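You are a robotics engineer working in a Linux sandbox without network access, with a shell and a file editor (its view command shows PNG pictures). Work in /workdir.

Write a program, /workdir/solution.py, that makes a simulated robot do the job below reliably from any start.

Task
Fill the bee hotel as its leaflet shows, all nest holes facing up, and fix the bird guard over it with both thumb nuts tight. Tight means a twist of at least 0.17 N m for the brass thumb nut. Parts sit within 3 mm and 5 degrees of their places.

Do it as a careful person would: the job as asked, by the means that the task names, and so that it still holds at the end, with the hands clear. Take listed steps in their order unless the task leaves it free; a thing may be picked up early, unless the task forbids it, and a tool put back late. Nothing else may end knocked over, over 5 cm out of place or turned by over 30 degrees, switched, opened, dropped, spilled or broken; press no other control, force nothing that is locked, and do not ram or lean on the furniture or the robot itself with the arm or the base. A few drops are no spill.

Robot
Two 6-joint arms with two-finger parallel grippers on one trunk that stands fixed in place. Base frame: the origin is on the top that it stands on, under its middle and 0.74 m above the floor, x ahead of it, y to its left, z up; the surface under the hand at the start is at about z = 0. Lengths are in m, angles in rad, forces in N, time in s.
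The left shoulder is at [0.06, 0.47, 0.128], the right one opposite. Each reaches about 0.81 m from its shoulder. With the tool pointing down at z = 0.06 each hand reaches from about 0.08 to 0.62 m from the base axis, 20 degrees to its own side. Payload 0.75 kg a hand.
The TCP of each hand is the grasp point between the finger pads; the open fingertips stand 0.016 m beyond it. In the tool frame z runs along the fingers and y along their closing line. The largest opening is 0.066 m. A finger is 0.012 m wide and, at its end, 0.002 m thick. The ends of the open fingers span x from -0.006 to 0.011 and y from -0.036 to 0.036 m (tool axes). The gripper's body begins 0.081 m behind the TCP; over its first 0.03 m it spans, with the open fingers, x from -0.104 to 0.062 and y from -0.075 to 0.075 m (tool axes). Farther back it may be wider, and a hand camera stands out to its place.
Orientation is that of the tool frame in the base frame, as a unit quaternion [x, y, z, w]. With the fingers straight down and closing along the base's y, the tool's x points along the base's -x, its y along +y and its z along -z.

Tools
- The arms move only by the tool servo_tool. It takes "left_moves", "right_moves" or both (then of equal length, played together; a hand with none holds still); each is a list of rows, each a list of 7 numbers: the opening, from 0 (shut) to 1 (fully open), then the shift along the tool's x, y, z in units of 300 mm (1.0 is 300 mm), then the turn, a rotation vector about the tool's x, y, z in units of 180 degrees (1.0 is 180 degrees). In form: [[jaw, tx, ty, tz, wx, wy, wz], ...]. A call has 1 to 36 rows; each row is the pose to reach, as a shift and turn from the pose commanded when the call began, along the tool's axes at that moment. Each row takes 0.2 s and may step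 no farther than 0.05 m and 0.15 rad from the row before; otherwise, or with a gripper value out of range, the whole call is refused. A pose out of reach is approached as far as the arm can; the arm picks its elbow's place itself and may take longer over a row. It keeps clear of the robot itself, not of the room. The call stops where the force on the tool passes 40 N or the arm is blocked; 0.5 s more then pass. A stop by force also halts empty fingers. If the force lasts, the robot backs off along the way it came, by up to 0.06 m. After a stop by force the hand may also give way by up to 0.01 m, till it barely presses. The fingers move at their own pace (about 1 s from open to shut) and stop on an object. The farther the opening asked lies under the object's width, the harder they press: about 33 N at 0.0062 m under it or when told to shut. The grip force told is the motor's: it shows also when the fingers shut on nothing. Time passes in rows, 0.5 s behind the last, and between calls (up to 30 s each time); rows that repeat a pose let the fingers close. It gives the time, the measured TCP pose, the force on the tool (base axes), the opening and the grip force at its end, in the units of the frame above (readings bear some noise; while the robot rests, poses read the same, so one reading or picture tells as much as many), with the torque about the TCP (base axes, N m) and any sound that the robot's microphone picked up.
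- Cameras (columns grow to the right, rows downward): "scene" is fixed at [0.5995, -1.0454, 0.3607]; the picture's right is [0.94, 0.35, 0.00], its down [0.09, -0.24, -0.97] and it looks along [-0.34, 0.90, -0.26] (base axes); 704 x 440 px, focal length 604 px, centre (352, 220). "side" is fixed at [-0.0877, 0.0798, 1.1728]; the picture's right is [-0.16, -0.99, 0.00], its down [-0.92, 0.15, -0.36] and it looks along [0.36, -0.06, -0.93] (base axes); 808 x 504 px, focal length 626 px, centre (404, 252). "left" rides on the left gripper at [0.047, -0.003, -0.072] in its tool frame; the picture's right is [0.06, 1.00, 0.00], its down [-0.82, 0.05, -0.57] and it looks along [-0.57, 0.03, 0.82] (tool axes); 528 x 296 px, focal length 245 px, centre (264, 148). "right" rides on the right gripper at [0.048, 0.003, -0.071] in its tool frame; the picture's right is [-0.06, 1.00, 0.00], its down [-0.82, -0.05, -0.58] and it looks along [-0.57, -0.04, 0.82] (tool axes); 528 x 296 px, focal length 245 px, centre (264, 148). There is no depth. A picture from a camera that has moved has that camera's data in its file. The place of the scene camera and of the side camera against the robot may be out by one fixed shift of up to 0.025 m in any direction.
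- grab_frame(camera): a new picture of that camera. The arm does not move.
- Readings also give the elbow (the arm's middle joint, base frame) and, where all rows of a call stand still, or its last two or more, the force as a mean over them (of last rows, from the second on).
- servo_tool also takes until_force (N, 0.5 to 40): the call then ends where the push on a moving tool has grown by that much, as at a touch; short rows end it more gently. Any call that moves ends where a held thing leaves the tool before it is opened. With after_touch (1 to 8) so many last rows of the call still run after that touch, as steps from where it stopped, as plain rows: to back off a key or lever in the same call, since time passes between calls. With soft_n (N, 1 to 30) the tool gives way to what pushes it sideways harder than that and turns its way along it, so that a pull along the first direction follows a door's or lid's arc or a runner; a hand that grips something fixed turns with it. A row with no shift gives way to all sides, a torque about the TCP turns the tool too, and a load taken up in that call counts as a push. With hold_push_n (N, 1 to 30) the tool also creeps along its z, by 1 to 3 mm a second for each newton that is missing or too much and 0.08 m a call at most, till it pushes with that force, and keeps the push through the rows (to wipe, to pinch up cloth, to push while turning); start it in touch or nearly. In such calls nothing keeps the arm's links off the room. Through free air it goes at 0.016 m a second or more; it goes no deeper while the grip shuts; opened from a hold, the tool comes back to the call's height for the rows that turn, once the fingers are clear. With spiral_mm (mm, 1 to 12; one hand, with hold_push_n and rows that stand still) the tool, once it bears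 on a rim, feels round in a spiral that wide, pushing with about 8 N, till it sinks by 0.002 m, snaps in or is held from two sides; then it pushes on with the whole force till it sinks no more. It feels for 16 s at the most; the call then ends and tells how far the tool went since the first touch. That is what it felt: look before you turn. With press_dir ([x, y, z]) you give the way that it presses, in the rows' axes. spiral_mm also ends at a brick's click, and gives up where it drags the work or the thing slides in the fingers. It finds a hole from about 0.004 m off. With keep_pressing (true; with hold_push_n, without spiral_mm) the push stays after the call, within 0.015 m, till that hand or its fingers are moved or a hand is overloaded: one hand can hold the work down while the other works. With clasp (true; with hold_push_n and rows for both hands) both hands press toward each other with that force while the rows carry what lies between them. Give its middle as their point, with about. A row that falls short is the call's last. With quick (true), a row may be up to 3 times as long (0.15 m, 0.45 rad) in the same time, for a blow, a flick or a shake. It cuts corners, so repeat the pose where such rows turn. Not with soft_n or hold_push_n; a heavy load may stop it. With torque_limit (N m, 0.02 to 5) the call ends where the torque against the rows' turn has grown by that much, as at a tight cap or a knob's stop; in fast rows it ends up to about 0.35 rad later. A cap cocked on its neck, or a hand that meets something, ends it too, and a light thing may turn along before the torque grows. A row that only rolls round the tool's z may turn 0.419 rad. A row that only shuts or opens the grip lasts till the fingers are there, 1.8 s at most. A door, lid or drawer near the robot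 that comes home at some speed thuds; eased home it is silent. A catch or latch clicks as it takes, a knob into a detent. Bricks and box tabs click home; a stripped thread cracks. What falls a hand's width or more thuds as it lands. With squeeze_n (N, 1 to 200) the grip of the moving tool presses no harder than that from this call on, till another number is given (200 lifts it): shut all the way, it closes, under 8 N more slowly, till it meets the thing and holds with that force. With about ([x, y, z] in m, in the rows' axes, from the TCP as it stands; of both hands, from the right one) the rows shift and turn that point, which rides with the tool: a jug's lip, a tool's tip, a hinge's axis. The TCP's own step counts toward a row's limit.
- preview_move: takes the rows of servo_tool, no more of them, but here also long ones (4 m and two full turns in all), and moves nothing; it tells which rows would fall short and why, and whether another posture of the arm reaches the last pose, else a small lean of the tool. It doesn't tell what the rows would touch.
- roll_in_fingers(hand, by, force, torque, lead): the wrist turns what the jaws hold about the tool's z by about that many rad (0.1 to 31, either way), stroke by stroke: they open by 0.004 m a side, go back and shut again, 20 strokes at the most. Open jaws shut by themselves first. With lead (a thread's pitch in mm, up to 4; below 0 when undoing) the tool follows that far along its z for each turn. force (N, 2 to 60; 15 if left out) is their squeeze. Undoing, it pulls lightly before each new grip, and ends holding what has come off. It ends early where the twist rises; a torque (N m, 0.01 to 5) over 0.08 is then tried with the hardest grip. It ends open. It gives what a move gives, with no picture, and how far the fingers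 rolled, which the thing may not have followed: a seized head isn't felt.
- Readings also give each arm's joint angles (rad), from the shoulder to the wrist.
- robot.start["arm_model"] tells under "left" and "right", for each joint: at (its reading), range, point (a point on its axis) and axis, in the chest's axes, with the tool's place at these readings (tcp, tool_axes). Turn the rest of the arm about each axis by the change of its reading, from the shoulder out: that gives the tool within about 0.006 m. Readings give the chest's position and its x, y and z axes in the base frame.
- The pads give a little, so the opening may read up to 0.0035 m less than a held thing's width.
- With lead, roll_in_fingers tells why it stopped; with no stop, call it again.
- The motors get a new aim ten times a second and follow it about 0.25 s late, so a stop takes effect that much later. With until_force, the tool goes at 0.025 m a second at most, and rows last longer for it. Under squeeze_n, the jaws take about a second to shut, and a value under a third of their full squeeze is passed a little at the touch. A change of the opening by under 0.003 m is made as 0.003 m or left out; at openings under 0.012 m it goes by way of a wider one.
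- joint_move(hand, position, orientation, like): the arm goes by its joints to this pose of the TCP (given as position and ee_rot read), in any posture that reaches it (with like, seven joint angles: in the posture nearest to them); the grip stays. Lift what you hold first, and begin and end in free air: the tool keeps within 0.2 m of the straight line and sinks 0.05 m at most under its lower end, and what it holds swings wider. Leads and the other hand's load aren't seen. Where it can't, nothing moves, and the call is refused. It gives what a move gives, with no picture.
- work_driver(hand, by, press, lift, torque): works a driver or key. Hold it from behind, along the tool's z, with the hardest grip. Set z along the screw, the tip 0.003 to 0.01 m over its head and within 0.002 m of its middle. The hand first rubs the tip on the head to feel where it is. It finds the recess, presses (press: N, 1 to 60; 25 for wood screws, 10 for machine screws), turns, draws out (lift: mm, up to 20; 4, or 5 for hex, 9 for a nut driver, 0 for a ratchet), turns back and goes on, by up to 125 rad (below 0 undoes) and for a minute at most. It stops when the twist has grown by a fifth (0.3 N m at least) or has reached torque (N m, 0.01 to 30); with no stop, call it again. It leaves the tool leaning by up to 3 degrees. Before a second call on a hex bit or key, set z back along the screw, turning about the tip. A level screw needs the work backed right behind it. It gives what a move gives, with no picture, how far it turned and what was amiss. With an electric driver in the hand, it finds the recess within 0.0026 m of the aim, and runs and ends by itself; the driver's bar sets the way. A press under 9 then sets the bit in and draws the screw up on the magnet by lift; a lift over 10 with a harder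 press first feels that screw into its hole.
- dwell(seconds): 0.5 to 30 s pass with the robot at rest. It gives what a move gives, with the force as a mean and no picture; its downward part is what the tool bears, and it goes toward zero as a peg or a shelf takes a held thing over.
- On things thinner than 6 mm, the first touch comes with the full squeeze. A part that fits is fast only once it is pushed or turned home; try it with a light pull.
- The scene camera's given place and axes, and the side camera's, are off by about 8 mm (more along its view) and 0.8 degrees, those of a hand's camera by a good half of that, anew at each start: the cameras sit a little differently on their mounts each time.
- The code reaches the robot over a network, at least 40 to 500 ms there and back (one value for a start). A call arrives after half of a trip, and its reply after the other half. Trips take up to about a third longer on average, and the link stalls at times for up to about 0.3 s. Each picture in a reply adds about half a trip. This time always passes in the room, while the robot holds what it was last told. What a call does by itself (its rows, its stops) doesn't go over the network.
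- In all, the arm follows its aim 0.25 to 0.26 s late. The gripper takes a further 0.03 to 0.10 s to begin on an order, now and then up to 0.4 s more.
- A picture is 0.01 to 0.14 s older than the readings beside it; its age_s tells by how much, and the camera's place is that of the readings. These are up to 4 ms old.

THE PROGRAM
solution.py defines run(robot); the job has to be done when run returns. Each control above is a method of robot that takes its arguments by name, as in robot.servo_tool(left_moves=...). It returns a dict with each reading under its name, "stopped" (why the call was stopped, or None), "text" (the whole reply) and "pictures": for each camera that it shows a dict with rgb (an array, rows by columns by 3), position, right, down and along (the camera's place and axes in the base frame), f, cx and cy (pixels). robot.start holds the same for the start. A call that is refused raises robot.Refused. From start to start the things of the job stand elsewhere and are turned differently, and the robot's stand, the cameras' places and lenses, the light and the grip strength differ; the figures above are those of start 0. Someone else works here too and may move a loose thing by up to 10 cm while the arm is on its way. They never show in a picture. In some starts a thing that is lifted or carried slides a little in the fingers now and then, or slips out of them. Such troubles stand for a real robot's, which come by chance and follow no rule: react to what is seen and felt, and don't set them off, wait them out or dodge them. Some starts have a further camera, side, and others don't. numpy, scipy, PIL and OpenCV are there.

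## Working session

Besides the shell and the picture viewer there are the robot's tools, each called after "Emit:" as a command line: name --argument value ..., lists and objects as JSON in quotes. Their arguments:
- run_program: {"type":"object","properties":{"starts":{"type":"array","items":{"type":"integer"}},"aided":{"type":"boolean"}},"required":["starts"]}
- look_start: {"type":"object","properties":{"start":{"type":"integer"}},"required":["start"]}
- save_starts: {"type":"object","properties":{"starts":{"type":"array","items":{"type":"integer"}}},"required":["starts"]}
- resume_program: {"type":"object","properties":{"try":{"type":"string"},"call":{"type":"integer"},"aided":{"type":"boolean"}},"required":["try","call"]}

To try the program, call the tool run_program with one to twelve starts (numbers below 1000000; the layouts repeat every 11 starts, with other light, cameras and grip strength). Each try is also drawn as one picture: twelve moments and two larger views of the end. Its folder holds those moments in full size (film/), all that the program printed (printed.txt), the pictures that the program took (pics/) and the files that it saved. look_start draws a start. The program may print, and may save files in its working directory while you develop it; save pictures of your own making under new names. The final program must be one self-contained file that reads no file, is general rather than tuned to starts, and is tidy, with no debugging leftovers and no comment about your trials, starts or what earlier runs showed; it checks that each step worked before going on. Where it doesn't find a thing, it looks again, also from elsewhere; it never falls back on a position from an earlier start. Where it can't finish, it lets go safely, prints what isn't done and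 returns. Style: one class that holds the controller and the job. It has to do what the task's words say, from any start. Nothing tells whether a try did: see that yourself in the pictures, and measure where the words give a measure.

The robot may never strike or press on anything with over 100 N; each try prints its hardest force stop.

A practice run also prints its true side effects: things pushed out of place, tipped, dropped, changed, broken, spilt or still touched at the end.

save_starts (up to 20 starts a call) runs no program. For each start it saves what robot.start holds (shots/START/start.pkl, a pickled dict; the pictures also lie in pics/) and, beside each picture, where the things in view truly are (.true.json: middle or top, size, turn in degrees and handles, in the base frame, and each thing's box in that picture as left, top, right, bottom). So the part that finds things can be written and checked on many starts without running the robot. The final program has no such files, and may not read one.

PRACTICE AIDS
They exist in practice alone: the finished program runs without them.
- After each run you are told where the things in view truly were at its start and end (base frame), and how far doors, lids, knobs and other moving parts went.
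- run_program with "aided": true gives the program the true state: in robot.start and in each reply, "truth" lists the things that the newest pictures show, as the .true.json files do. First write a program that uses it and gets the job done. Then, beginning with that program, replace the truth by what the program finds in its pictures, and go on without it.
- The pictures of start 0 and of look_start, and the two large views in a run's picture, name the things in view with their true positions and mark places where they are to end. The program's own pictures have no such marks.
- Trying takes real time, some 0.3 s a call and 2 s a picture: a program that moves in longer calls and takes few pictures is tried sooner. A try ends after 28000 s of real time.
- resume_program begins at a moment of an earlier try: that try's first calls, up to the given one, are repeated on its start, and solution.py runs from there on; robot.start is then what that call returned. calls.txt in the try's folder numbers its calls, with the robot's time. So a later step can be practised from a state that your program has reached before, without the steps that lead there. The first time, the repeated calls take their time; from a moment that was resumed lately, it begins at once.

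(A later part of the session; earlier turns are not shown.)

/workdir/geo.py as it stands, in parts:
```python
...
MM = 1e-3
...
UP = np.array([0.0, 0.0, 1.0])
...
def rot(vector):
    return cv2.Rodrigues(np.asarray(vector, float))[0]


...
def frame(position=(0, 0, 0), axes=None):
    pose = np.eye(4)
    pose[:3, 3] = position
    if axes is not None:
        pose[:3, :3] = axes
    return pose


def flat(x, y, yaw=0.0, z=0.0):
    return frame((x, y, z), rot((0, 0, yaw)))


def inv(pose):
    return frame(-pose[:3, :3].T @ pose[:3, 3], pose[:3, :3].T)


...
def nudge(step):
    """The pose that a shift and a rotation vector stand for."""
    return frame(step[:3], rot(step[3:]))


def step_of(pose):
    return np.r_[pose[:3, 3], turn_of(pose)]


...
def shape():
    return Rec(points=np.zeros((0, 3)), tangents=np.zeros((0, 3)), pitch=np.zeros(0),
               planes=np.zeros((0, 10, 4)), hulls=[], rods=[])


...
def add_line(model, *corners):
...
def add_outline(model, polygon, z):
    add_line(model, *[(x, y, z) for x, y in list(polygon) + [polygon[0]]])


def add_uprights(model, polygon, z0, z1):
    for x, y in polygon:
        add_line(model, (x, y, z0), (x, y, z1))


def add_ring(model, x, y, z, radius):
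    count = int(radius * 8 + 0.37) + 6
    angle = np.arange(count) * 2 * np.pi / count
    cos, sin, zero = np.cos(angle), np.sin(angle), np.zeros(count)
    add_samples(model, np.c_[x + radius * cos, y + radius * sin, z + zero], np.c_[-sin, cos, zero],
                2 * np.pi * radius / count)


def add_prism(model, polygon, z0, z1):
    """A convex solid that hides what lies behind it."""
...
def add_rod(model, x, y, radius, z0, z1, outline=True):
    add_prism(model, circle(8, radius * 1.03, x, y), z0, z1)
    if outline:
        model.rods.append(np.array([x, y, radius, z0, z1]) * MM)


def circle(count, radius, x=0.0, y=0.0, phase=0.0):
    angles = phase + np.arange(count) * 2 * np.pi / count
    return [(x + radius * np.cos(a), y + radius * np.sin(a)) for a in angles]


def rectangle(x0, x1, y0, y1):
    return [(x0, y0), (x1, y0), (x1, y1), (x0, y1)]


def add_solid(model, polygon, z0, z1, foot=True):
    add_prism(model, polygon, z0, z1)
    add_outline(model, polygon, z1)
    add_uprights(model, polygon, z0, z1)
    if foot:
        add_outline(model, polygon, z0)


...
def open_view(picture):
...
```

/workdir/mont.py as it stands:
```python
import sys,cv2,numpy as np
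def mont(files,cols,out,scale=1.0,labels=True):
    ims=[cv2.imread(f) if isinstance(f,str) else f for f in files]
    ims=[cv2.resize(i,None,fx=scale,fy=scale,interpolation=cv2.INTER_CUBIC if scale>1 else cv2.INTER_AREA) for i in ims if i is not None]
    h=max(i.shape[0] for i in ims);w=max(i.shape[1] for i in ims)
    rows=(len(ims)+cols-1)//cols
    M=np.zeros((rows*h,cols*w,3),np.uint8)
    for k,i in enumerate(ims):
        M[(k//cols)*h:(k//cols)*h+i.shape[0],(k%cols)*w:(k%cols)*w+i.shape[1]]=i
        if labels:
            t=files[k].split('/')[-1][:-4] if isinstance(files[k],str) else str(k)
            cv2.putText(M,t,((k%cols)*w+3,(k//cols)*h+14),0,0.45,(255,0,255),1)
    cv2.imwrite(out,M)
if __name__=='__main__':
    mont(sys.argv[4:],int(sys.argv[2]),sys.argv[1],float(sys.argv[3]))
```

View /workdir/start0/pics/000_side.png

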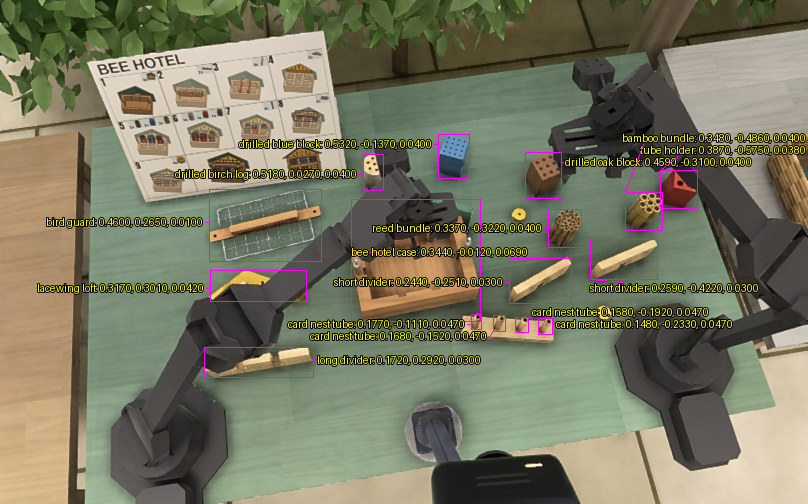

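View /workdir/start0/pics/000_scene.png

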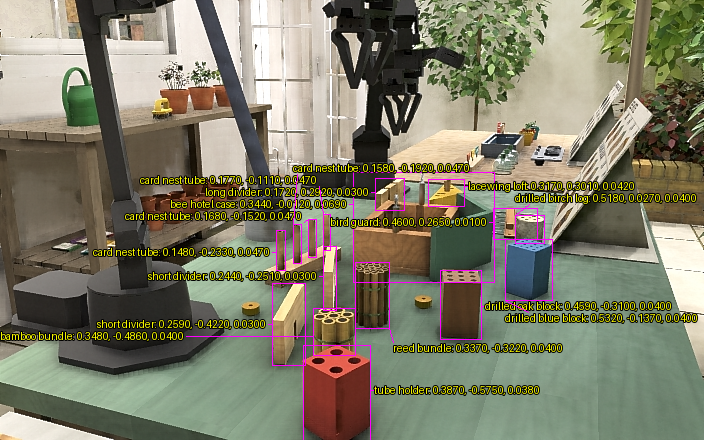

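```bash
cd /workdir && ls shots/0 shots/0/pics && python -c "
import json,pickle,numpy as np
np.set_printoptions(precision=4,suppress=True,linewidth=200)
d=pickle.load(open('shots/0/start.pkl','rb'))
print(d.keys())
for h in ('left','right'):
  for k,v in d['arm_model'][h].items(): print(h,k,np.array(v).tolist())
import glob
print(open(glob.glob('shots/0/pics/*scene.true.json')[0]).read()[:1500])
"; cat solution.py; ls runs
```

```text
shots/0:
pics
start.pkl

shots/0/pics:
000_left.json
000_left.png
000_left.true.json
000_right.json
000_right.png
000_right.true.json
000_scene.json
000_scene.png
000_scene.true.json
000_side.json
000_side.png
000_side.true.json
dict_keys(['stopped', 'text', 't', 'left_position', 'left_ee_rot', 'left_wrist_force', 'left_ft_torque', 'left_finger_gap', 'left_grasp_force', 'left_joint angles', 'left_elbow', 'right_position', 'right_ee_rot', 'right_wrist_force', 'right_ft_torque', 'right_finger_gap', 'right_grasp_force', 'right_joint angles', 'right_elbow', 'chest position', 'chest axes', 'pictures', 'arm_model'])
left at [1.10759, 0.73531, 0.0, 0.39654, 0.0014, 2.01428, 1.10584]
left range [[-3.05433, 3.05433], [-1.81514, 1.22173], [0.0, 0.0], [0.03491, 3.10669], [-3.05433, 3.05433], [-1.8326, 2.19911], [-3.05433, 3.05433]]
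left point [[0.06, 0.47, -0.048], [0.06, 0.47, 0.0], [0.06, 0.47, 0.0], [0.1696, 0.2504, 0.1826], [0.2505, 0.0885, 0.2676], [0.291, 0.0075, 0.3101], [0.2906, 0.0079, 0.2053]]
left axis [[0.0, 0.0, -1.0], [0.8947, 0.4468, 0.0], [0.0, 0.0, 0.0], [0.8947, 0.4468, 0.0], [-0.4044, 0.8099, -0.425], [0.8949, 0.4462, -0.0012], [0.0032, -0.0036, 1.0]]
left slides [False, False, False, False, False, False, False]
left tcp [0.2904, 0.0082, 0.1103]
left tool_axes [[-1.0, 0.0016, 0.0024], [0.0016, 1.0, 0.0036], [-0.0024, 0.0036, -1.0]]
right at [0.64909, -0.07243, 0.0, 1.28037, -0.00157, 1.94168, 0.64595]
right range [[-3.05433, 3.05433], [-1.81514, 1.22173], [0.0, 0.0], [0.03491, 3.10669], [-3.05433, 3.05433], [-1.8326, 2.19911], [-3.05433, 3.05433]]
right point [[0.06, -0.47, -0.048], [0.06, -0.47, 0.0], [0.06, -0.47, 0.0], [0.09, -0.4472, 0.3036], [0.239, -0.3342, 0.3745], [0.3134, -0.2777, 0.41], [0.3129, -0.2783, 0.3053]]
right axis [[0.0, 0.0, 1.0], [-0.6045, 0.7966, 0.0], [0.0, 0.0, 0.0], [-0.6045, 0.7966, 0.0], [0.7447, 0.5652, 0.3549], [-0.604, 0.797, -0.0015], [-0.0055, -0.0061, -1.0]]
right slides [False, False, False, False, False, False, False]
right tcp [0.3124, -0.2789, 0.2103]
right tool_axes [[-1.0, -0.0019, 0.0047], [-0.0019, 1.0, -0.0061], [-0.0047, -0.0061, -1.0]]
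{"time_s": 0.0, "things": [{"name": "bee hotel case", "centre": [0.344, -0.012, 0.069], "size": [0.268, 0.228, 0.137], "yaw": -88.0, "tilt": 0, "foot_top_z": [0.0, 0.137], "box": [353, 172, 494, 282]}, {"name": "long divider", "centre": [0.172, 0.292, 0.03], "size": [0.187, 0.014, 0.06], "yaw": -90.0, "tilt": 0, "foot_top_z": [0.0, 0.06], "box": [375, 178, 404, 210]}, {"name": "short divider", "centre": [0.244, -0.251, 0.03], "size": [0.123, 0.014, 0.06], "yaw": -69.0, "tilt": 0, "foot_top_z": [0.0, 0.06], "box": [323, 246, 336, 310]}, {"name": "short divider", "centre": [0.259, -0.422, 0.03], "size": [0.123, 0.014, 0.06], "yaw": -76.0, "tilt": 0, "foot_top_z": [0.0, 0.06], "box": [272, 283, 305, 365]}, {"name": "drilled oak block", "centre": [0.459, -0.31, 0.04], "size": [0.048, 0.048, 0.08], "yaw": -75.0, "tilt": 0, "foot_top_z": [0.0, 0.08], "box": [440, 270, 481, 339]}, {"name": "tube holder", "centre": [0.387, -0.575, 0.038], "size": [0.048, 0.048, 0.076], "yaw": 67.0, "tilt": 0, "foot_top_z": [0.0, 0.076], "box": [303, 345, 370, 440]}, {"name": "drilled birch log", "centre": [0.518, 0.027, 0.04], "size": [0.048, 0.048, 0.08], "yaw": 8.0, "tilt": 0, "foot_top_z": [0.0, 0.08], "box": [515, 215, 544, 243]}, {"name": "bamboo bundle", "centre": [0.348, -0.486, 0.04], "size": [0.047, 0.047, 0.08], "yaw": -88.0, "tilt": 0, "foot_top_z": [0.0, 0.08], "box": [313, 308, 355, 355]}, {"name": "drilled blue block", "centre": [0.532, -0.137, 0.04], "size": [0.048, 0.048, 0.08], "yaw"
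import sys,time
sys.path.insert(0,'/workdir')
from ex import *
def run(robot):
    E=Ex(robot); h='left'; k=E.k[h]; np.set_printoptions(linewidth=200,suppress=True,precision=2)
    E.jm('right',frame((0.3,-0.5,0.25),down(0)))
    T=frame((0.33,0.1,0.17),down(0.3,0.0)); E.jm(h,T)
    q=k.ik(T,qof(E.last,h))
    A=frame(T[:3,3]+[0,0,0.03],T[:3,:3]); B=k.fk(q+np.array([0.025,-0.06,0.04,0.03,0.03,0.03]))
    for name,S,n in(('vert3',A,3),('vert10',A,10),('all1',B,1),('all3',B,3),('all8',B,8)):
        out=[]
        for i in range(8):
            E.mv(h,S); d=np.linalg.norm(S[:3,3]-T[:3,3]); r=E.mv(h,T,step=d/(n-0.5)); out.append(np.r_[(np.array(r[h+'_position'])-T[:3,3])*1000,(qof(r,h)-q)*1000])
        out=np.array(out); print(name,'mean',out.mean(0)[:3],'sd',out.std(0))
    out=[]
    for i in range(6):
        E.mv(h,B if i%2 else A); rows=[]; C=E.cmd[h]; amp=np.array([10,35,25,12,14,14])*1e-3
        for j in range(16): rows.append([1]+(step_of(inv(C)@k.fk(q+amp*(-1)**(j//1)*(1-j/15)))/[.3,.3,.3,np.pi,np.pi,np.pi]).tolist())
        r=robot.servo_tool(left_moves=rows); E.cmd[h]=T; out.append(np.r_[(np.array(r[h+'_position'])-T[:3,3])*1000,(qof(r,h)-q)*1000])
    out=np.array(out); print('dither mean',out.mean(0)[:3],'sd',out.std(0))
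002_start0
003_start1
004_start0
004_start5
004_start8
005_start8
006_start8
007_start8
```

```bash
cd /workdir && cat > lay.py <<'E'
import json,glob,cv2,numpy as np
from mont import mont
def truth(st):
    T={}
    for f in glob.glob(f'shots/{st}/pics/*.true.json'):
        for t in json.load(open(f))['things']: T[(t['name'],tuple(t['centre']))]=t
    return list(T.values())
if __name__=='__main__':
  ims=[]
  for st in range(11):
    im=np.full((330,520,3),255,np.uint8); s=400
    P=lambda x,y:(int(260-y*s),int(300-x*s))
    for y in(.47,-.47):
        cv2.circle(im,P(.06,y),int(.1*s),(0,0,0),1); cv2.circle(im,P(.06,y),int(.553*s),(200,200,200),1)
    cv2.circle(im,P(0,0),int(.055*s),(0,0,0),1)
    for t in truth(st):
        c=t['centre'];a=np.radians(t['yaw']);w,h=t['size'][:2]
        pts=[P(c[0]+i*w/2*np.cos(a)-j*h/2*np.sin(a),c[1]+i*w/2*np.sin(a)+j*h/2*np.cos(a)) for i,j in((1,1),(1,-1),(-1,-1),(-1,1))]
        cv2.polylines(im,[np.array(pts)],True,(255,0,0),1)
        n=t['name'].replace('drilled ','').replace('tube holder','red')
        if 'case' in n: cv2.line(im,P(c[0],c[1]),P(c[0]-.11*np.sin(a),c[1]+.11*np.cos(a)),(0,150,0),2)
        elif 'tube' not in n: cv2.putText(im,n[:4],P(c[0],c[1]+.02),0,.35,(0,0,255),1)
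    ims.append(im)
  mont(ims,3,'v/a.png')
E
python lay.py; python - <<'E'
import pickle,numpy as np,sys
sys.path.insert(0,'/workdir')
from mont import mont
L=pickle.load(open('/workdir/runs/003_start1/log.pkl','rb'))
print([(l[0],l[1]) for l in L])
E
```

```text
[('leaf', 'left'), ('leaf', 'left'), ('case', 'left'), ('case', 'left'), ('case', 'left'), ('case', 'left'), ('case', 'left'), ('case', 'left'), ('case', 'left'), ('case', 'left'), ('case', 'left'), ('case', 'left'), ('case', 'left'), ('case', 'left'), ('case', 'left'), ('long', 'left'), ('long', 'left'), ('long', 'left'), ('long', 'left'), ('loft', 'left'), ('loft', 'left'), ('loft', 'left'), ('loft', 'left'), ('guard', 'left'), ('guard', 'left'), ('guard', 'left'), ('guard', 'left'), ('short', 'right'), ('short', 'right'), ('rack', 'right'), ('rack', 'right'), ('red', 'right'), ('red', 'right'), ('reed', 'right'), ('reed', 'right'), ('bamboo', 'right'), ('bamboo', 'right'), ('blue', 'right'), ('blue', 'right'), ('oak', 'right'), ('oak', 'right'), ('birch', 'right'), ('birch', 'right'), ('s', 'side'), ('s', 'scene')]
```

View /workdir/v/a.png

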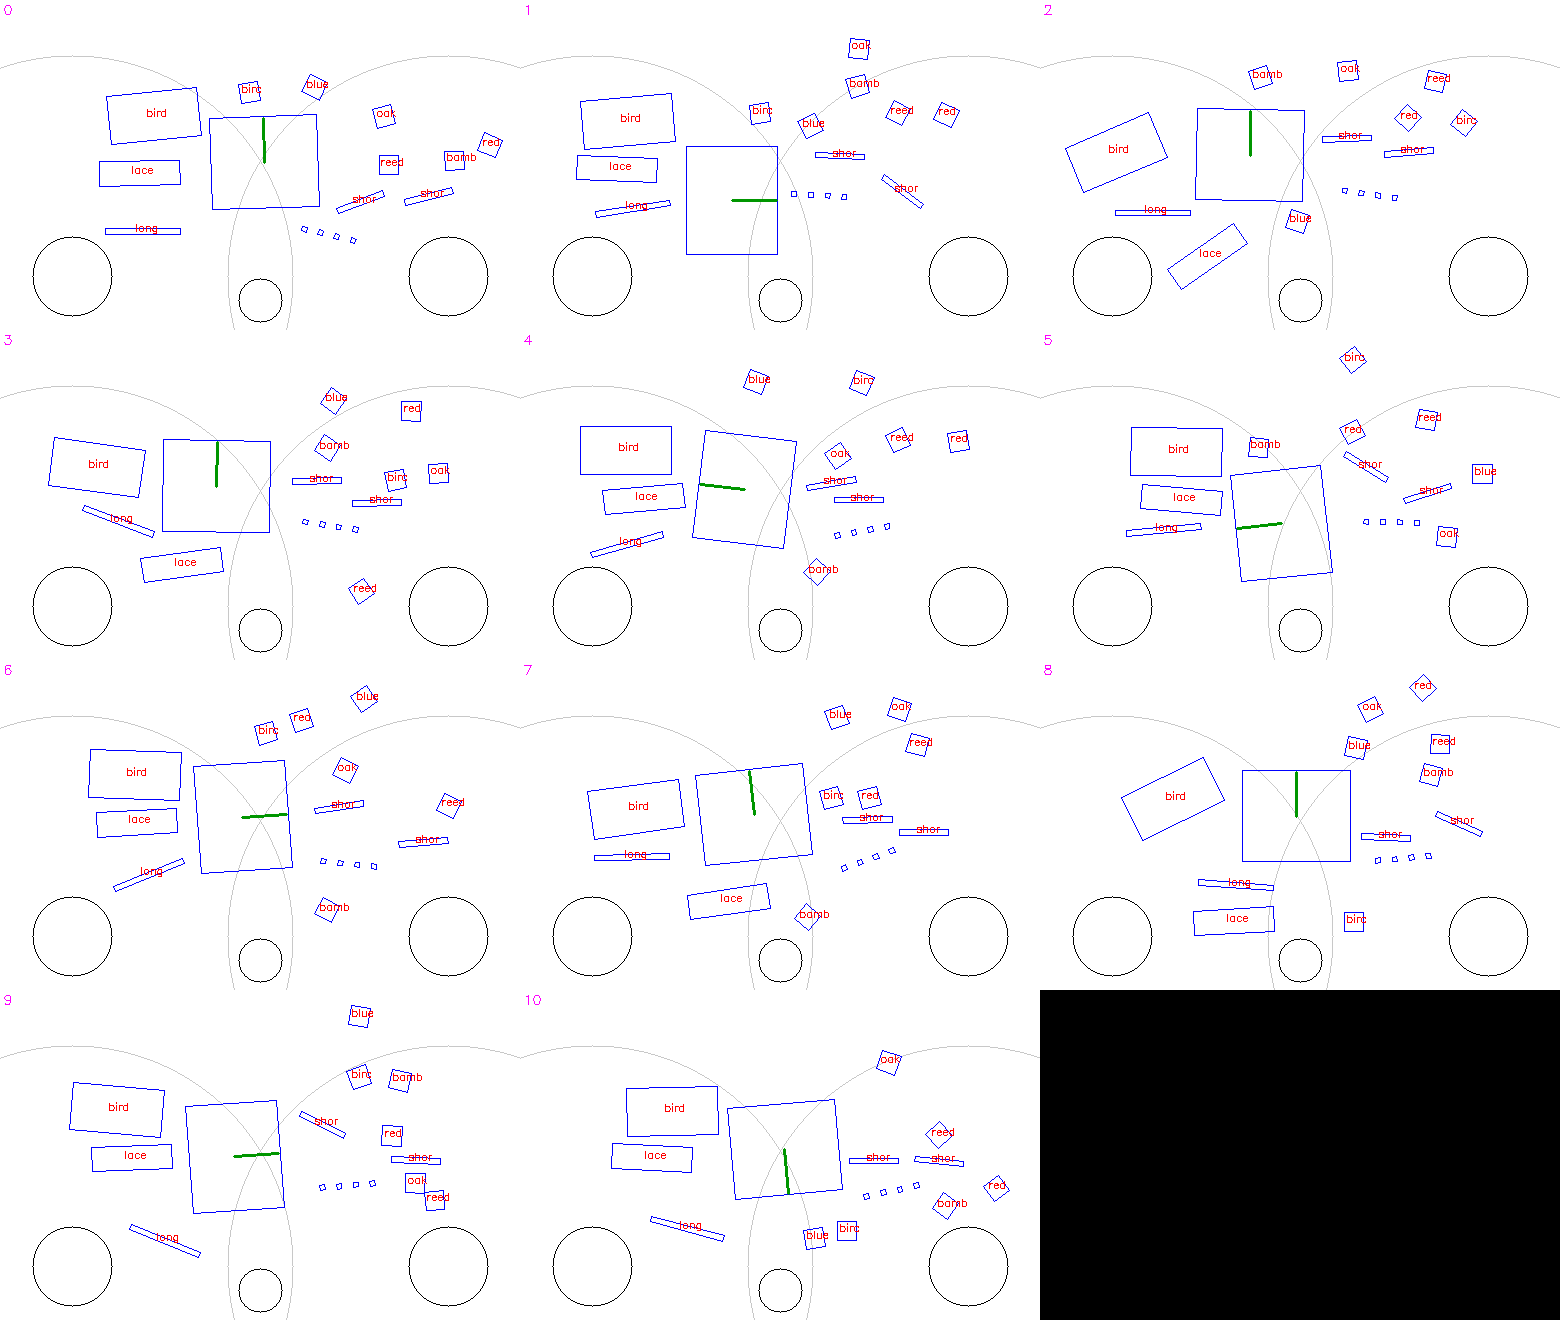

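```bash
cd /workdir && python - <<'E'
import pickle,numpy as np,sys
from mont import mont
L=pickle.load(open('runs/003_start1/log.pkl','rb'))
g=lambda l:(l[2]['pictures'][l[1]] if 'pictures' in l[2] else l[2])['rgb'][:,:,::-1].copy()
mont([g(L[i]) for i in (0,2,5,9,15,19,23,27,29,31,33,35)],3,'v/a.png')
E
```

```text
(no output)
```

View /workdir/v/a.png

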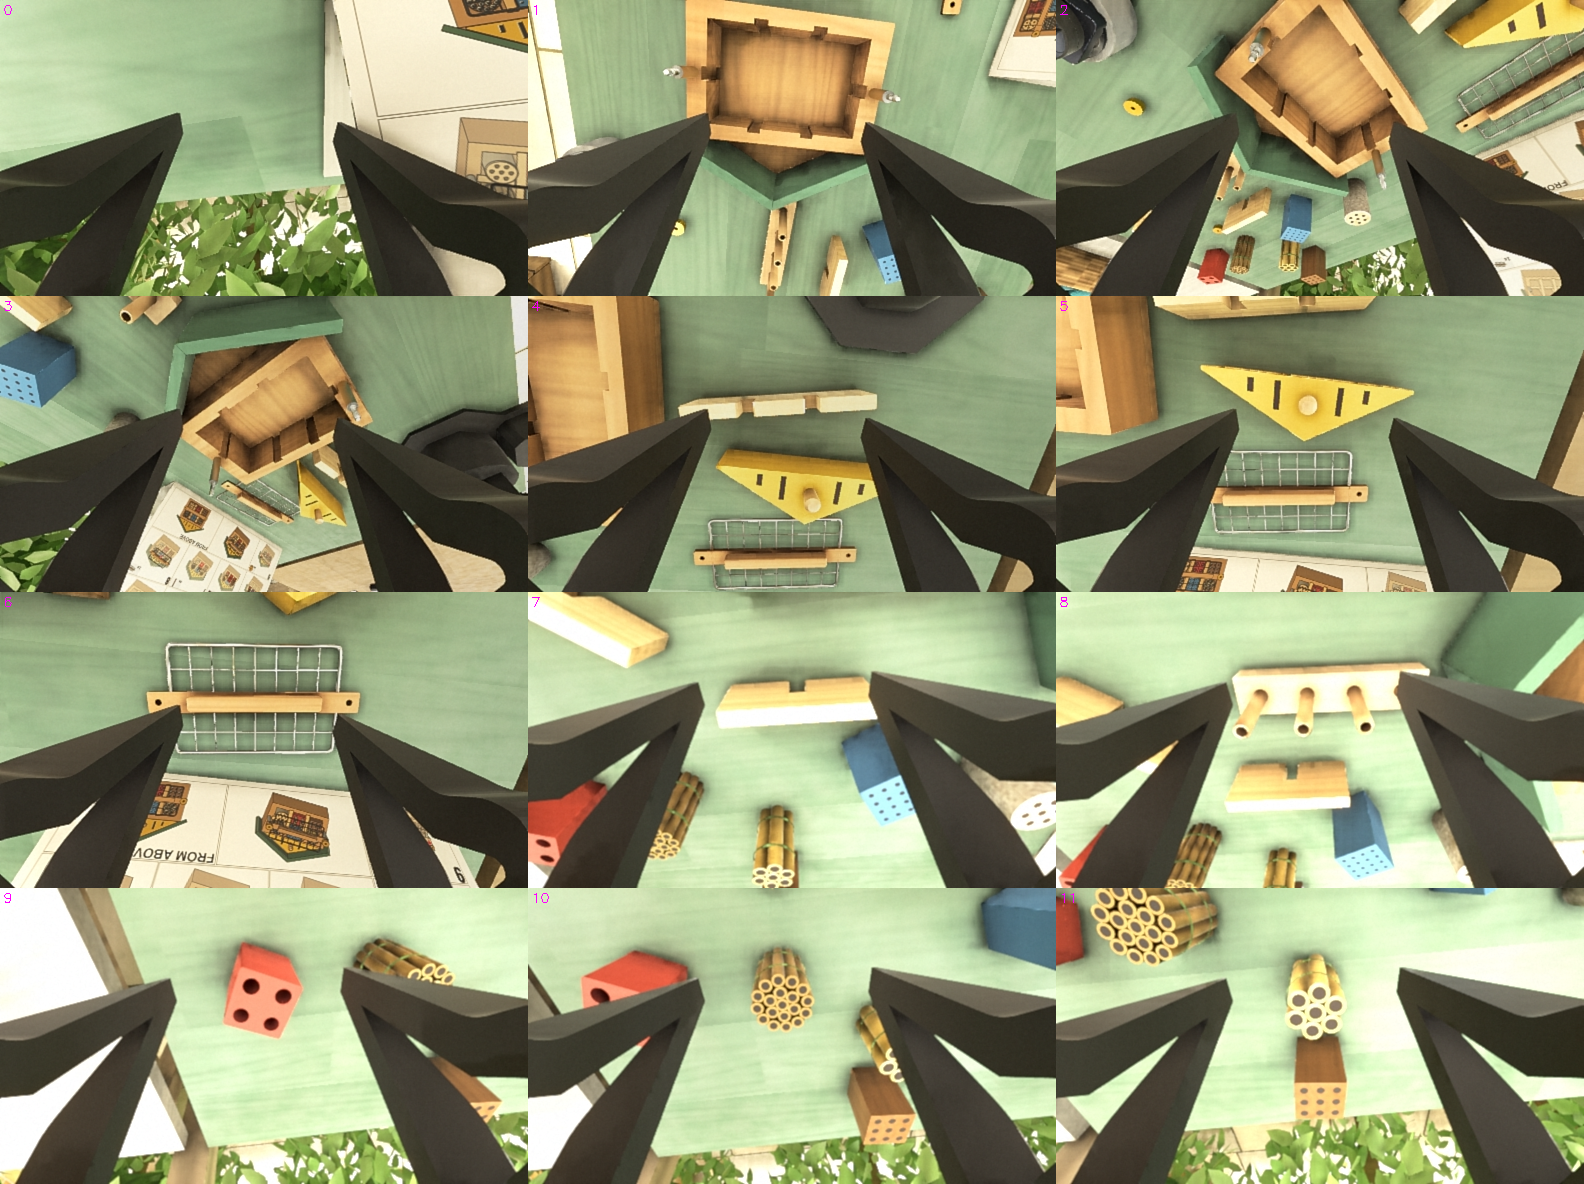

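```bash
cd /workdir && mkdir -p src old && mv t[0-9]*.py ba0.py old/ 2>/dev/null; cp geo.py src/a_geo.py && cat > src/b_parts.py <<'E'


# ---------------------------------------------------------------- the things of the job (mm)

RIM, FLOOR, POST, STUD, POST_X = 72.0, 12.0, 116.0, 137.0, 103.0
CELL_X, CELL_Y, GROOVE_X, HOLE_XY = 64.0, 32.0, 32.0, 12.5


def case_shape():
    model = shape()
    near, far = GROOVE_X - 7.5, GROOVE_X + 7.5
    quarter = [(near, 57), (near, 62.5), (far, 62.5), (far, 57), (89, 57), (89, 7.5), (94.5, 7.5)]
    half = quarter + [(x, -y) for x, y in quarter[::-1]]
    inner = half + [(-x, y) for x, y in half[::-1]]
    wide, deep = 111.2, 75.3
    add_outline(model, inner, RIM)
    add_outline(model, rectangle(-wide, wide, -deep, deep), RIM)
    add_uprights(model, inner, FLOOR, RIM)
    add_uprights(model, [(-wide, -deep), (wide, -deep)], 0, RIM)
    add_outline(model, rectangle(-89, 89, -57, 57), FLOOR)
    add_line(model, (-wide, deep, 0), (-wide, -deep, 0), (wide, -deep, 0), (wide, deep, 0))
    add_prism(model, rectangle(-wide, wide, -deep, deep), 0, FLOOR)
    for s in (-1, 1):
        add_prism(model, rectangle(-wide, wide, s * 62.5, s * deep), 0, RIM)
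        add_prism(model, rectangle(s * 94.5, s * wide, -deep, deep), 0, RIM)
        add_prism(model, rectangle(-near, near, s * 57, s * deep), 0, RIM)
        for t in (-1, 1):
            add_prism(model, rectangle(t * far, t * wide, s * 57, s * deep), 0, RIM)
            add_prism(model, rectangle(t * 89, t * wide, s * 7.5, s * deep), 0, RIM)
        roof = [(0, 139.7), (s * 127.9, 65.5), (s * 133.85, 75.9), (0, 153.1)]
        add_prism(model, roof, 0, 94.7)
        add_line(model, *[(x, y, 94.7) for x, y in roof])
        add_uprights(model, roof[1:3], 0, 94.7)
        add_rod(model, s * POST_X, 0, 6, RIM, POST)
        add_ring(model, s * POST_X, 0, POST, 6)
        add_rod(model, s * POST_X, 0, 3, POST, STUD)
    return model


def long_shape():
    model = shape()
    board = rectangle(-93.5, 93.5, -7, 7)
    add_prism(model, board, 0, 30)
    add_outline(model, board, 0)
    add_uprights(model, board, 0, 30)
    steps = [-93.5, -GROOVE_X - 7.5, -GROOVE_X + 7.5, GROOVE_X - 7.5, GROOVE_X + 7.5, 93.5]
    for i in (0, 2, 4):
        add_solid(model, rectangle(steps[i], steps[i + 1], -7, 7), 30, 60, foot=False)
    for i in (1, 3):
        add_outline(model, rectangle(steps[i], steps[i + 1], -7, 7), 30)
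    return model


def short_shape():
    model = shape()
    add_solid(model, rectangle(-61.5, 61.5, -7, 7), 30, 60, foot=False)
    add_outline(model, rectangle(-7.5, 7.5, -7, 7), 30)
    for s in (-1, 1):
        leg = rectangle(s * 7.5, s * 61.5, -7, 7)
        add_prism(model, leg, 0, 60)
        add_outline(model, leg, 0)
        add_uprights(model, leg, 0, 30)
    return model


def loft_shape():
    """The origin lies under the knob."""
    model = shape()
    add_solid(model, [(-106, -21.8), (106, -21.8), (0, 39.5)], 0, 55)
    add_rod(model, 0, 0, 8, 55, 83)
    add_ring(model, 0, 0, 83, 8)
    for s in (-1, 1):
        add_outline(model, rectangle(s * 27.2, s * 32.8, -16.5, 10.7), 55)
        add_outline(model, rectangle(s * 52.1, s * 57.7, -16.5, -3.7), 55)
    return model


def guard_shape():
    model = shape()
    add_solid(model, rectangle(-114, 114, -11, 11), 0, 6)
    add_solid(model, rectangle(-72.5, 72.5, -7.5, 7.5), 6, 19.5, foot=False)
    add_prism(model, rectangle(-91, 91, -59.5, 59.5), 0, 0.5)
    for s in (-1, 1):
        add_ring(model, s * POST_X, 0, 6, 3.3)
    return model


def block_shape(height, places, radius):
    model = shape()
    add_solid(model, rectangle(-24, 24, -24, 24), 0, height)
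    for x in places:
        for y in places:
            add_ring(model, x, y, height, radius)
    return model


def log_shape():
    model = shape()
    add_rod(model, 0, 0, 24, 0, 80)
    add_ring(model, 0, 0, 0, 24)
    add_ring(model, 0, 0, 80, 24)
    for x, y in [(0, 0)] + circle(6, 13.5):
        add_ring(model, x, y, 80, 2.9)
    return model


def bundle_shape(rings, radius, bore):
    model = shape()
    for x, y in [(0, 0)] + [place for ring in rings for place in circle(*ring)]:
        add_ring(model, x, y, 80, bore)
    for x, y in circle(*rings[-1]):
        add_rod(model, x, y, radius, 0, 80)
    add_rod(model, 0, 0, rings[-1][1], 0, 80, outline=False)
    return model


def round_shape(radius, bore, height):
    model = shape()
    add_rod(model, 0, 0, radius, 0, height)
    add_ring(model, 0, 0, 0, radius)
    add_ring(model, 0, 0, height, radius)
    add_ring(model, 0, 0, height, bore)
    return model


def rack_shape():
    model = shape()
    add_solid(model, rectangle(-85.4, 85.4, -18.4, 18.4), 0, 22)
    return model


def finger_shape(gap):
    """The edges of the fingers that the hand's camera sees against the room, in the tool's axes."""
    model = shape()
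    half = gap / MM / 2
    for s in (-1, 1):
        add_line(model, (14.25, s * (half + 13.9), -12), (8.56, s * (half + 1.86), 16))
        add_line(model, (8.56, s * half, 16), (-1.33, s * half, 16.1), (-15.5, s * (half + 3.86), -24))
    return model


def finger_hulls(gap):
    half = gap / MM / 2
    blade = [(x, y, 16) for x in (-1.3, 8.6) for y in (0, 1.9)] + [(x, y, -42) for x in (-22, 20.4) for y in (5, 27)]
    root = [(x, y, z) for x, z in ((26.4, -42), (23, -38), (-9, -38), (-9, -60), (21, -60)) for y in (2, 45)]
    return [(np.array(hull) + [0, half, 0]) * [MM, s * MM, MM] for s in (-1, 1) for hull in (blade, root)]


SHAPES = {
    'case': case_shape(), 'long divider': long_shape(), 'short divider': short_shape(), 'loft': loft_shape(),
    'guard': guard_shape(), 'rack': rack_shape(), 'birch log': log_shape(),
    'tube holder': block_shape(76, (-HOLE_XY, HOLE_XY), 6.2), 'oak block': block_shape(80, (-15, 0, 15), 3.4),
    'blue block': block_shape(80, (-16.5, -5.5, 5.5, 16.5), 1.7),
    'bamboo bundle': bundle_shape([(6, 15.55)], 7.9, 4.5), 'reed bundle': bundle_shape([(6, 9.4), (12, 18.7)], 4.8, 2.6),
    'tube': round_shape(6, 3.4, 84), 'nut': round_shape(12, 2.5, 10)}
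E
cat > src/c_arm.py <<'E'


# ---------------------------------------------------------------- the arms

LINK_TO_TOOL = np.array([[0.0, 0, 1], [0, 1, 0], [-1, 0, 0]])
REAL_JOINTS = [0, 1, 3, 4, 5, 6]
ROW_UNITS = np.array([0.3, 0.3, 0.3, np.pi, np.pi, np.pi])
FULL_GAP = 0.066


def tool_reading(reply, side):
    return frame(reply[side + '_position'], Rotation.from_quat(reply[side + '_ee_rot']).as_matrix())


def make_arm(side, start):
    """An arm's geometry and state. Its joints are heading, shoulder, elbow, roll, pitch and spin."""
    model = start['arm_model'][side]
    points = np.array(model['point'])[REAL_JOINTS]
    upper = points[2] - points[1]
    mirror = np.sign(model['axis'][0][2])
    arm = Rec(side=side, mirror=mirror, signs=np.array([mirror, 1, 1, mirror, 1, mirror]),
              shoulder=points[1] + start['chest position'], limits=np.array(model['range'])[REAL_JOINTS],
              upper=np.linalg.norm(upper), fore=np.linalg.norm(points[4] - points[2]),
              hand=np.linalg.norm(np.array(model['tcp']) - points[4]),
              bend=np.arctan2(upper[2], np.hypot(*upper[:2])) + model['at'][1],
              offsets=np.zeros(6), drag=np.zeros(6), trim=np.zeros(6), anchored=False, jaw=1.0, gap=FULL_GAP, held=None)
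    arm.read = np.array(model['at'])[REAL_JOINTS] * arm.signs
    arm.goal = arm.read
    arm.aim = forward(arm, arm.read)
    arm.told_camera = inv(arm.aim) @ open_view(start['pictures'][side]).told
    arm.camera = arm.told_camera
    return arm


def links(arm, joints):
    """The elbow, the wrist, the forearm's direction and the tool's pose."""
    heading, shoulder, elbow, roll, pitch, spin = joints
    turn = rot((0, 0, heading))
    fore = turn @ rot((0, shoulder + elbow - np.pi / 2, 0))
    hand = fore @ rot((roll, 0, 0)) @ rot((0, pitch, 0)) @ rot((spin, 0, 0))
    knee = arm.shoulder + turn @ rot((0, shoulder - arm.bend, 0))[:, 0] * arm.upper
    wrist = knee + fore[:, 0] * arm.fore
    return knee, wrist, fore[:, 0], frame(wrist + hand[:, 0] * arm.hand, hand @ LINK_TO_TOOL)


def forward(arm, joints):
    return links(arm, joints)[3]


def stretch(arm, pose):
    """The wrist's distance from the shoulder as a share of the straight arm."""
    return np.linalg.norm(pose[:3, 3] - pose[:3, 2] * arm.hand - arm.shoulder) / (arm.upper + arm.fore)


def inverse(arm, pose):
    """The joints, elbow up, that come nearest to a pose of the tool."""
    wrist = pose[:3, 3] - pose[:3, 2] * arm.hand - arm.shoulder
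    span = min(np.linalg.norm(wrist), arm.upper + arm.fore - 1e-6)
    slope = np.arctan2(wrist[2], np.hypot(*wrist[:2]))
    excess = (arm.upper ** 2 - arm.fore ** 2) / span
    rise = slope + np.arccos(np.clip((span + excess) / (2 * arm.upper), -1, 1))
    fall = slope - np.arccos(np.clip((span - excess) / (2 * arm.fore), -1, 1))
    heading, shoulder = np.arctan2(wrist[1], wrist[0]), arm.bend - rise
    hand = (rot((0, 0, heading)) @ rot((0, -fall, 0))).T @ pose[:3, :3] @ LINK_TO_TOOL.T
    return np.array([heading, shoulder, np.pi / 2 - fall - shoulder, np.arctan2(hand[1, 0], -hand[2, 0]),
                     np.arccos(np.clip(hand[0, 0], -1, 1)), np.arctan2(hand[0, 1], hand[0, 2])])


def reachable(arm, pose, most=0.985):
    if stretch(arm, pose) > most:
        return False
    joints = inverse(arm, pose)
    read = joints - arm.offsets
    return (read > arm.limits[:, 0] + 0.05).all() and (read < arm.limits[:, 1] - 0.05).all() and joints[4] > 0.3


def lag(arm, joints, drag):
    """How far the command must lead the joints, by their weight and by friction on the side given by drag."""
    knee, wrist, along, tool = links(arm, joints)
    across = np.array([-np.sin(joints[0]), np.cos(joints[0]), 0])
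    masses = [((arm.shoulder + knee) / 2, 7.8), (knee + 0.2 * along, 7.8), (wrist + 0.07 * tool[:3, 2], 8.8)]
    moment = np.cross(masses[2][0] - wrist, -UP * masses[2][1])
    load = sum(across @ np.cross(point - arm.shoulder, -UP * weight) for point, weight in masses)
    sag = [0, -2.7 * load, -6, -25 * moment @ along, -30 * moment @ rot(along * joints[3]) @ across, 0]
    return (np.array(sag) + drag * [3.5, 4 + 2.2 * abs(load), 8, 3, 6, 6.5]) * 1e-3


def pointing_down(position, facing, lean=0.0):
    """A pose of the tool whose camera looks toward the bearing facing, the fingers leaning that way by lean."""
    return frame(position, rot((0, 0, facing)) @ rot((0, -lean, 0)) @ np.diag([-1.0, 1, -1]))


def polar(arm, inward, radius, height, spin=0.0, lean=0.0):
    """A pose of the tool by its bearing from the shoulder, counted toward the other arm."""
    heading = inward * arm.mirror
    position = np.r_[arm.shoulder[:2] + radius * np.array([np.cos(heading), np.sin(heading)]), height]
    return pointing_down(position, heading, lean) @ flat(0, 0, spin * arm.mirror)


def joint_line(arm, start, end, pace=1.0):
    """Joints from start to end in steps that each fit one row."""
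    poses = [forward(arm, start + (end - start) * share) for share in np.linspace(0, 1, 7)]
    steps = np.array([step_of(inv(a) @ b) for a, b in zip(poses, poses[1:])])
    need = max(np.linalg.norm(steps[:, :3], axis=1).max() / 0.04, np.linalg.norm(steps[:, 3:], axis=1).max() / 0.125)
    count = int(6 * need / pace) + 1
    return [start + (end - start) * (i + 1) / count for i in range(count)]
E
cat > src/e_job.py <<'E'


class BeeHotel:
    def __init__(self, robot):
        self.robot = robot
        self.arms = [make_arm(side, robot.start) for side in ('left', 'right')]
        self.things = []
        self.views = []
        self.note(robot.start)

    # ------------------------------------------------------------ moving

    def note(self, reply):
        for arm in self.arms:
            pose = forward(arm, np.array(reply[arm.side + '_joint angles'])[REAL_JOINTS] * arm.signs)
            arm.read = inverse(arm, frame(reply[arm.side + '_position'], pose[:3, :3]))
            arm.gap = reply[arm.side + '_finger_gap']
        return reply

    def tool(self, arm):
        return forward(arm, arm.read + arm.offsets)

    def anchor(self, arm):
        """Makes the commanded pose known again. The hand must be in free air."""
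        joints = arm.goal - arm.offsets
        aim = forward(arm, joints + lag(arm, joints, arm.drag))
        self.note(self.robot.joint_move(
            hand=arm.side, position=aim[:3, 3].tolist(), orientation=Rotation.from_matrix(aim[:3, :3]).as_quat().tolist(),
            like=np.insert(joints * arm.signs, 2, 0).tolist()))
        arm.aim, arm.anchored, arm.trim = aim, True, np.zeros(6)

    def play(self, arm, path, **options):
        """Leads the arm through these true joint angles, one row each, allowing for sag and friction."""
        aims = []
        for joints in path:
            arm.drag = np.clip(arm.drag + (joints - arm.goal) / 0.002, -1, 1)
            arm.goal = joints
            aim = forward(arm, joints - arm.offsets + lag(arm, joints, arm.drag) + arm.trim)
            before = aims[-1] if aims else arm.aim
            step = step_of(inv(before) @ aim)
            count = int(max(np.linalg.norm(step[:3]) / 0.049, np.linalg.norm(step[3:]) / 0.148)) + 1
            aims += [before @ nudge(step * (i + 1) / count) for i in range(count)]
        while aims:
            some, aims = aims[:18], aims[18:]
            rows = [[arm.jaw] + (step_of(inv(arm.aim) @ aim) / ROW_UNITS).tolist() for aim in some]
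            reply = self.note(self.robot.servo_tool(**{arm.side + '_moves': rows}, **options))
            arm.aim = some[-1]
        return reply

    def swing(self, arm, pose, pace=1.0):
        return self.play(arm, joint_line(arm, arm.goal, inverse(arm, pose), pace))

    # ------------------------------------------------------------ looking

    def look(self, arm):
        view = open_view(self.robot.grab_frame(camera=arm.side)['pictures'][arm.side])
        arm.read = inverse(arm, view.told @ inv(arm.told_camera))
        view.side, view.read, view.gap = arm.side, arm.read, arm.gap
        return view
E
cat > build.sh <<'E'
#!/bin/sh
cd /workdir && cat src/*.py > hotel.py && python -c "import hotel"
E
chmod +x build.sh; ./build.sh
cat > dev.py <<'E'
import pickle,time,gzip,numpy as np
np.set_printoptions(linewidth=200,suppress=True,precision=2)
class Spy:
    """wraps the robot; logs calls (without pictures) and counts them"""
    def __init__(s,robot,n=0):
        s._r=robot; s.start=robot.start; s.Refused=robot.Refused; s.n=n; s.log=[]; s.last=robot.start
    def __getattr__(s,name):
        f=getattr(s._r,name)
        def g(**kw):
            r=f(**kw); s.n+=1
            s.log.append((s.n,name,kw,{k:v for k,v in r.items() if k!='pictures'}))
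            if 't' in r: s.last=r
            return r
        return g
def slim(v):
    return dict(rgb=v.rgb.astype(np.uint8),f=v.f,centre=v.centre,told=v.told,side=v.side,read=v.read,gap=v.gap)
def fat(d):
    import hotel as H
    T=d['told']; v=H.open_view(dict(rgb=d['rgb'],f=d['f'],cx=d['centre'][0]+.5,cy=d['centre'][1]+.5,position=T[:3,3],right=T[:3,0],down=T[:3,1],along=T[:3,2]))
    v.side,v.read,v.gap=d['side'],d['read'],d['gap']; return v
E
python - <<'E'
import pickle,numpy as np
from hotel import *
np.set_printoptions(linewidth=200,suppress=True,precision=4)
for st in (0,3,7):
  d=pickle.load(open(f'shots/{st}/start.pkl','rb'))
  for h in('left','right'):
    a=make_arm(h,d); print(a.shoulder,a.upper,a.fore,a.hand,a.bend,step_of(inv(forward(a,a.read))@tool_reading(d,h))*1000,np.abs(inverse(a,forward(a,a.read))-a.read).max(),a.told_camera[:3,3]*1000,lag(a,a.read,0*a.read)*1000)
L=pickle.load(open('runs/004_start0/log.pkl','rb')); d=pickle.load(open('shots/0/start.pkl','rb'))
for h in('left','right'):
  a=make_arm(h,d); e=np.array([step_of(inv(forward(a,np.array(l[2][h+'_joint angles'])[REAL_JOINTS]*a.signs))@tool_reading(l[2],h)) for l in L if l[0] in('mv','jm') and l[1]==h]); print(e.mean(0)*1000,e.std(0)*1000)
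print(d['pictures']['left'].keys(),d['pictures']['left']['right'],d['pictures']['left']['position'])
E
```

```text
[0.0601 0.47   0.128 ] 0.30590697932541516 0.29999103319932746 0.19980212711580422 1.3749585168743201 [-0.0338  0.007   0.092  -0.51   -1.1618 -0.3507] 9.992007221626409e-16 [ 47.2835  -2.9563 -70.7693] [  0.     -23.8418  -6.      -0.0176   0.0838   0.    ]
[ 0.0601 -0.47    0.128 ] 0.3059294036211622 0.29993127546156306 0.1997061090703036 1.3748845946290873 [ 0.0953 -0.2663  0.0621 -0.0133  0.4832  0.5754] 6.661338147750939e-16 [ 47.3825   2.8242 -71.4975] [  0.     -12.6724  -6.      -0.0211   0.1483   0.    ]
[0.06   0.4701 0.1281] 0.3058697435183807 0.3000220825206038 0.1997136199661906 1.3749955692056015 [-0.3038 -0.107   0.3058 -0.2066 -2.4449 -0.3708] 7.771561172376096e-16 [ 47.3486  -2.5218 -70.715 ] [  0.     -21.2297  -6.      -0.0134   0.216    0.    ]
[ 0.06   -0.4699  0.1281] 0.30587105126180214 0.2999824494866325 0.1997113166548155 1.3749331225897963 [-0.1416 -0.0014  0.0108 -0.1451 -1.6037  0.4326] 6.661338147750939e-16 [ 47.3939   2.9314 -71.2555] [  0.     -13.6125  -6.      -0.0266   0.2034   0.    ]
[0.06   0.4701 0.128 ] 0.3058517778271037 0.3000064665969719 0.19972636280671616 1.3749807767896005 [-0.2369  0.036  -0.2463 -0.6548 -1.8547 -1.7068] 1.1102230246251565e-15 [ 47.8568  -2.8993 -70.9201] [  0.     -22.8331  -6.      -0.0048   0.3065   0.    ]
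[ 0.06   -0.4699  0.128 ] 0.3059243370508466 0.30004189707439194 0.19981251212073786 1.3749887186773702 [-0.2817 -0.0084  0.1126  0.9624 -2.3774  1.2954] 2.220446049250313e-16 [ 47.6549   2.786  -71.5081] [  0.     -14.3118  -6.      -0.0108   0.2128   0.    ]
[ 0.0206 -0.08   -0.0345  0.36   -0.6081 -0.9793] [0.2494 0.1701 0.3032 0.977  1.1541 1.2255]
[-0.0454  0.0534  0.1471  0.0734 -0.7598  0.7797] [0.2888 0.2437 0.2247 0.9986 1.1872 0.9074]
dict_keys(['position', 'right', 'down', 'along', 'f', 'cx', 'cy', 'age_s', 'rgb']) [-0.058   0.9983  0.0029] [0.2434 0.0051 0.3092]
```

```bash
cd /workdir && sed -i "s|arm.told_camera = inv(arm.aim) @ open_view|arm.told_camera = inv(tool_reading(start, side)) @ open_view|" src/c_arm.py && ./build.sh && python - <<'E'
import pickle,numpy as np
from hotel import *
np.set_printoptions(linewidth=200,suppress=True,precision=3)
for h in('left','right'):
  X=np.array([step_of(make_arm(h,pickle.load(open(f'shots/{st}/start.pkl','rb'))).told_camera) for st in range(20)])*1000
  print(X.mean(0),X.std(0))
E
cat > solution.py <<'E'
import sys,time
sys.path.insert(0,'/workdir')
from hotel import *
from dev import *
def run(robot):
    spy=Spy(robot); B=BeeHotel(spy); V=[]; E=[]
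    L,R=B.arms
    def park(a): B.swing(a,polar(a,-15*DEG,0.25,0.29))
    for a in B.arms:
        B.anchor(a); park(a)
    for a in B.arms:
        P=[(x,0.18,0.29,0,0) for x in(-10,30,70)]+[(x,0.31,0.29,0,0) for x in(70,40,10,-20)]+[(x,0.44,0.29,0,0) for x in(-15,5,25,45,65,80)]
        P+=[(x,0.55,0.32,170,25) for x in(65,45,25,5)]
        for x,r,z,s,l in P:
            T=polar(a,x*DEG,r,z,s*DEG,l*DEG)
            if not reachable(a,T): print('unreach',x,r); continue
            rep=B.swing(a,T); E.append(a.read-a.goal)
            if rep['stopped']: print(rep['stopped'])
            V.append(slim(B.look(a)))
        park(a)
    print('t',spy.last['t'],np.mean(E,0)*1000,np.std(E,0)*1000)
    pickle.dump(dict(views=V,start={k:v for k,v in robot.start.items()},log=spy.log),open('survey.pkl','wb'))
E
```

```text
[  47.576   -2.82   -70.784 -489.661 -461.23  1459.441] [0.252 0.317 0.196 0.941 1.077 0.953]
[  47.468    2.901  -71.603 -468.928 -497.238 1574.835] [0.15  0.174 0.16  0.917 1.344 1.11 ]
```

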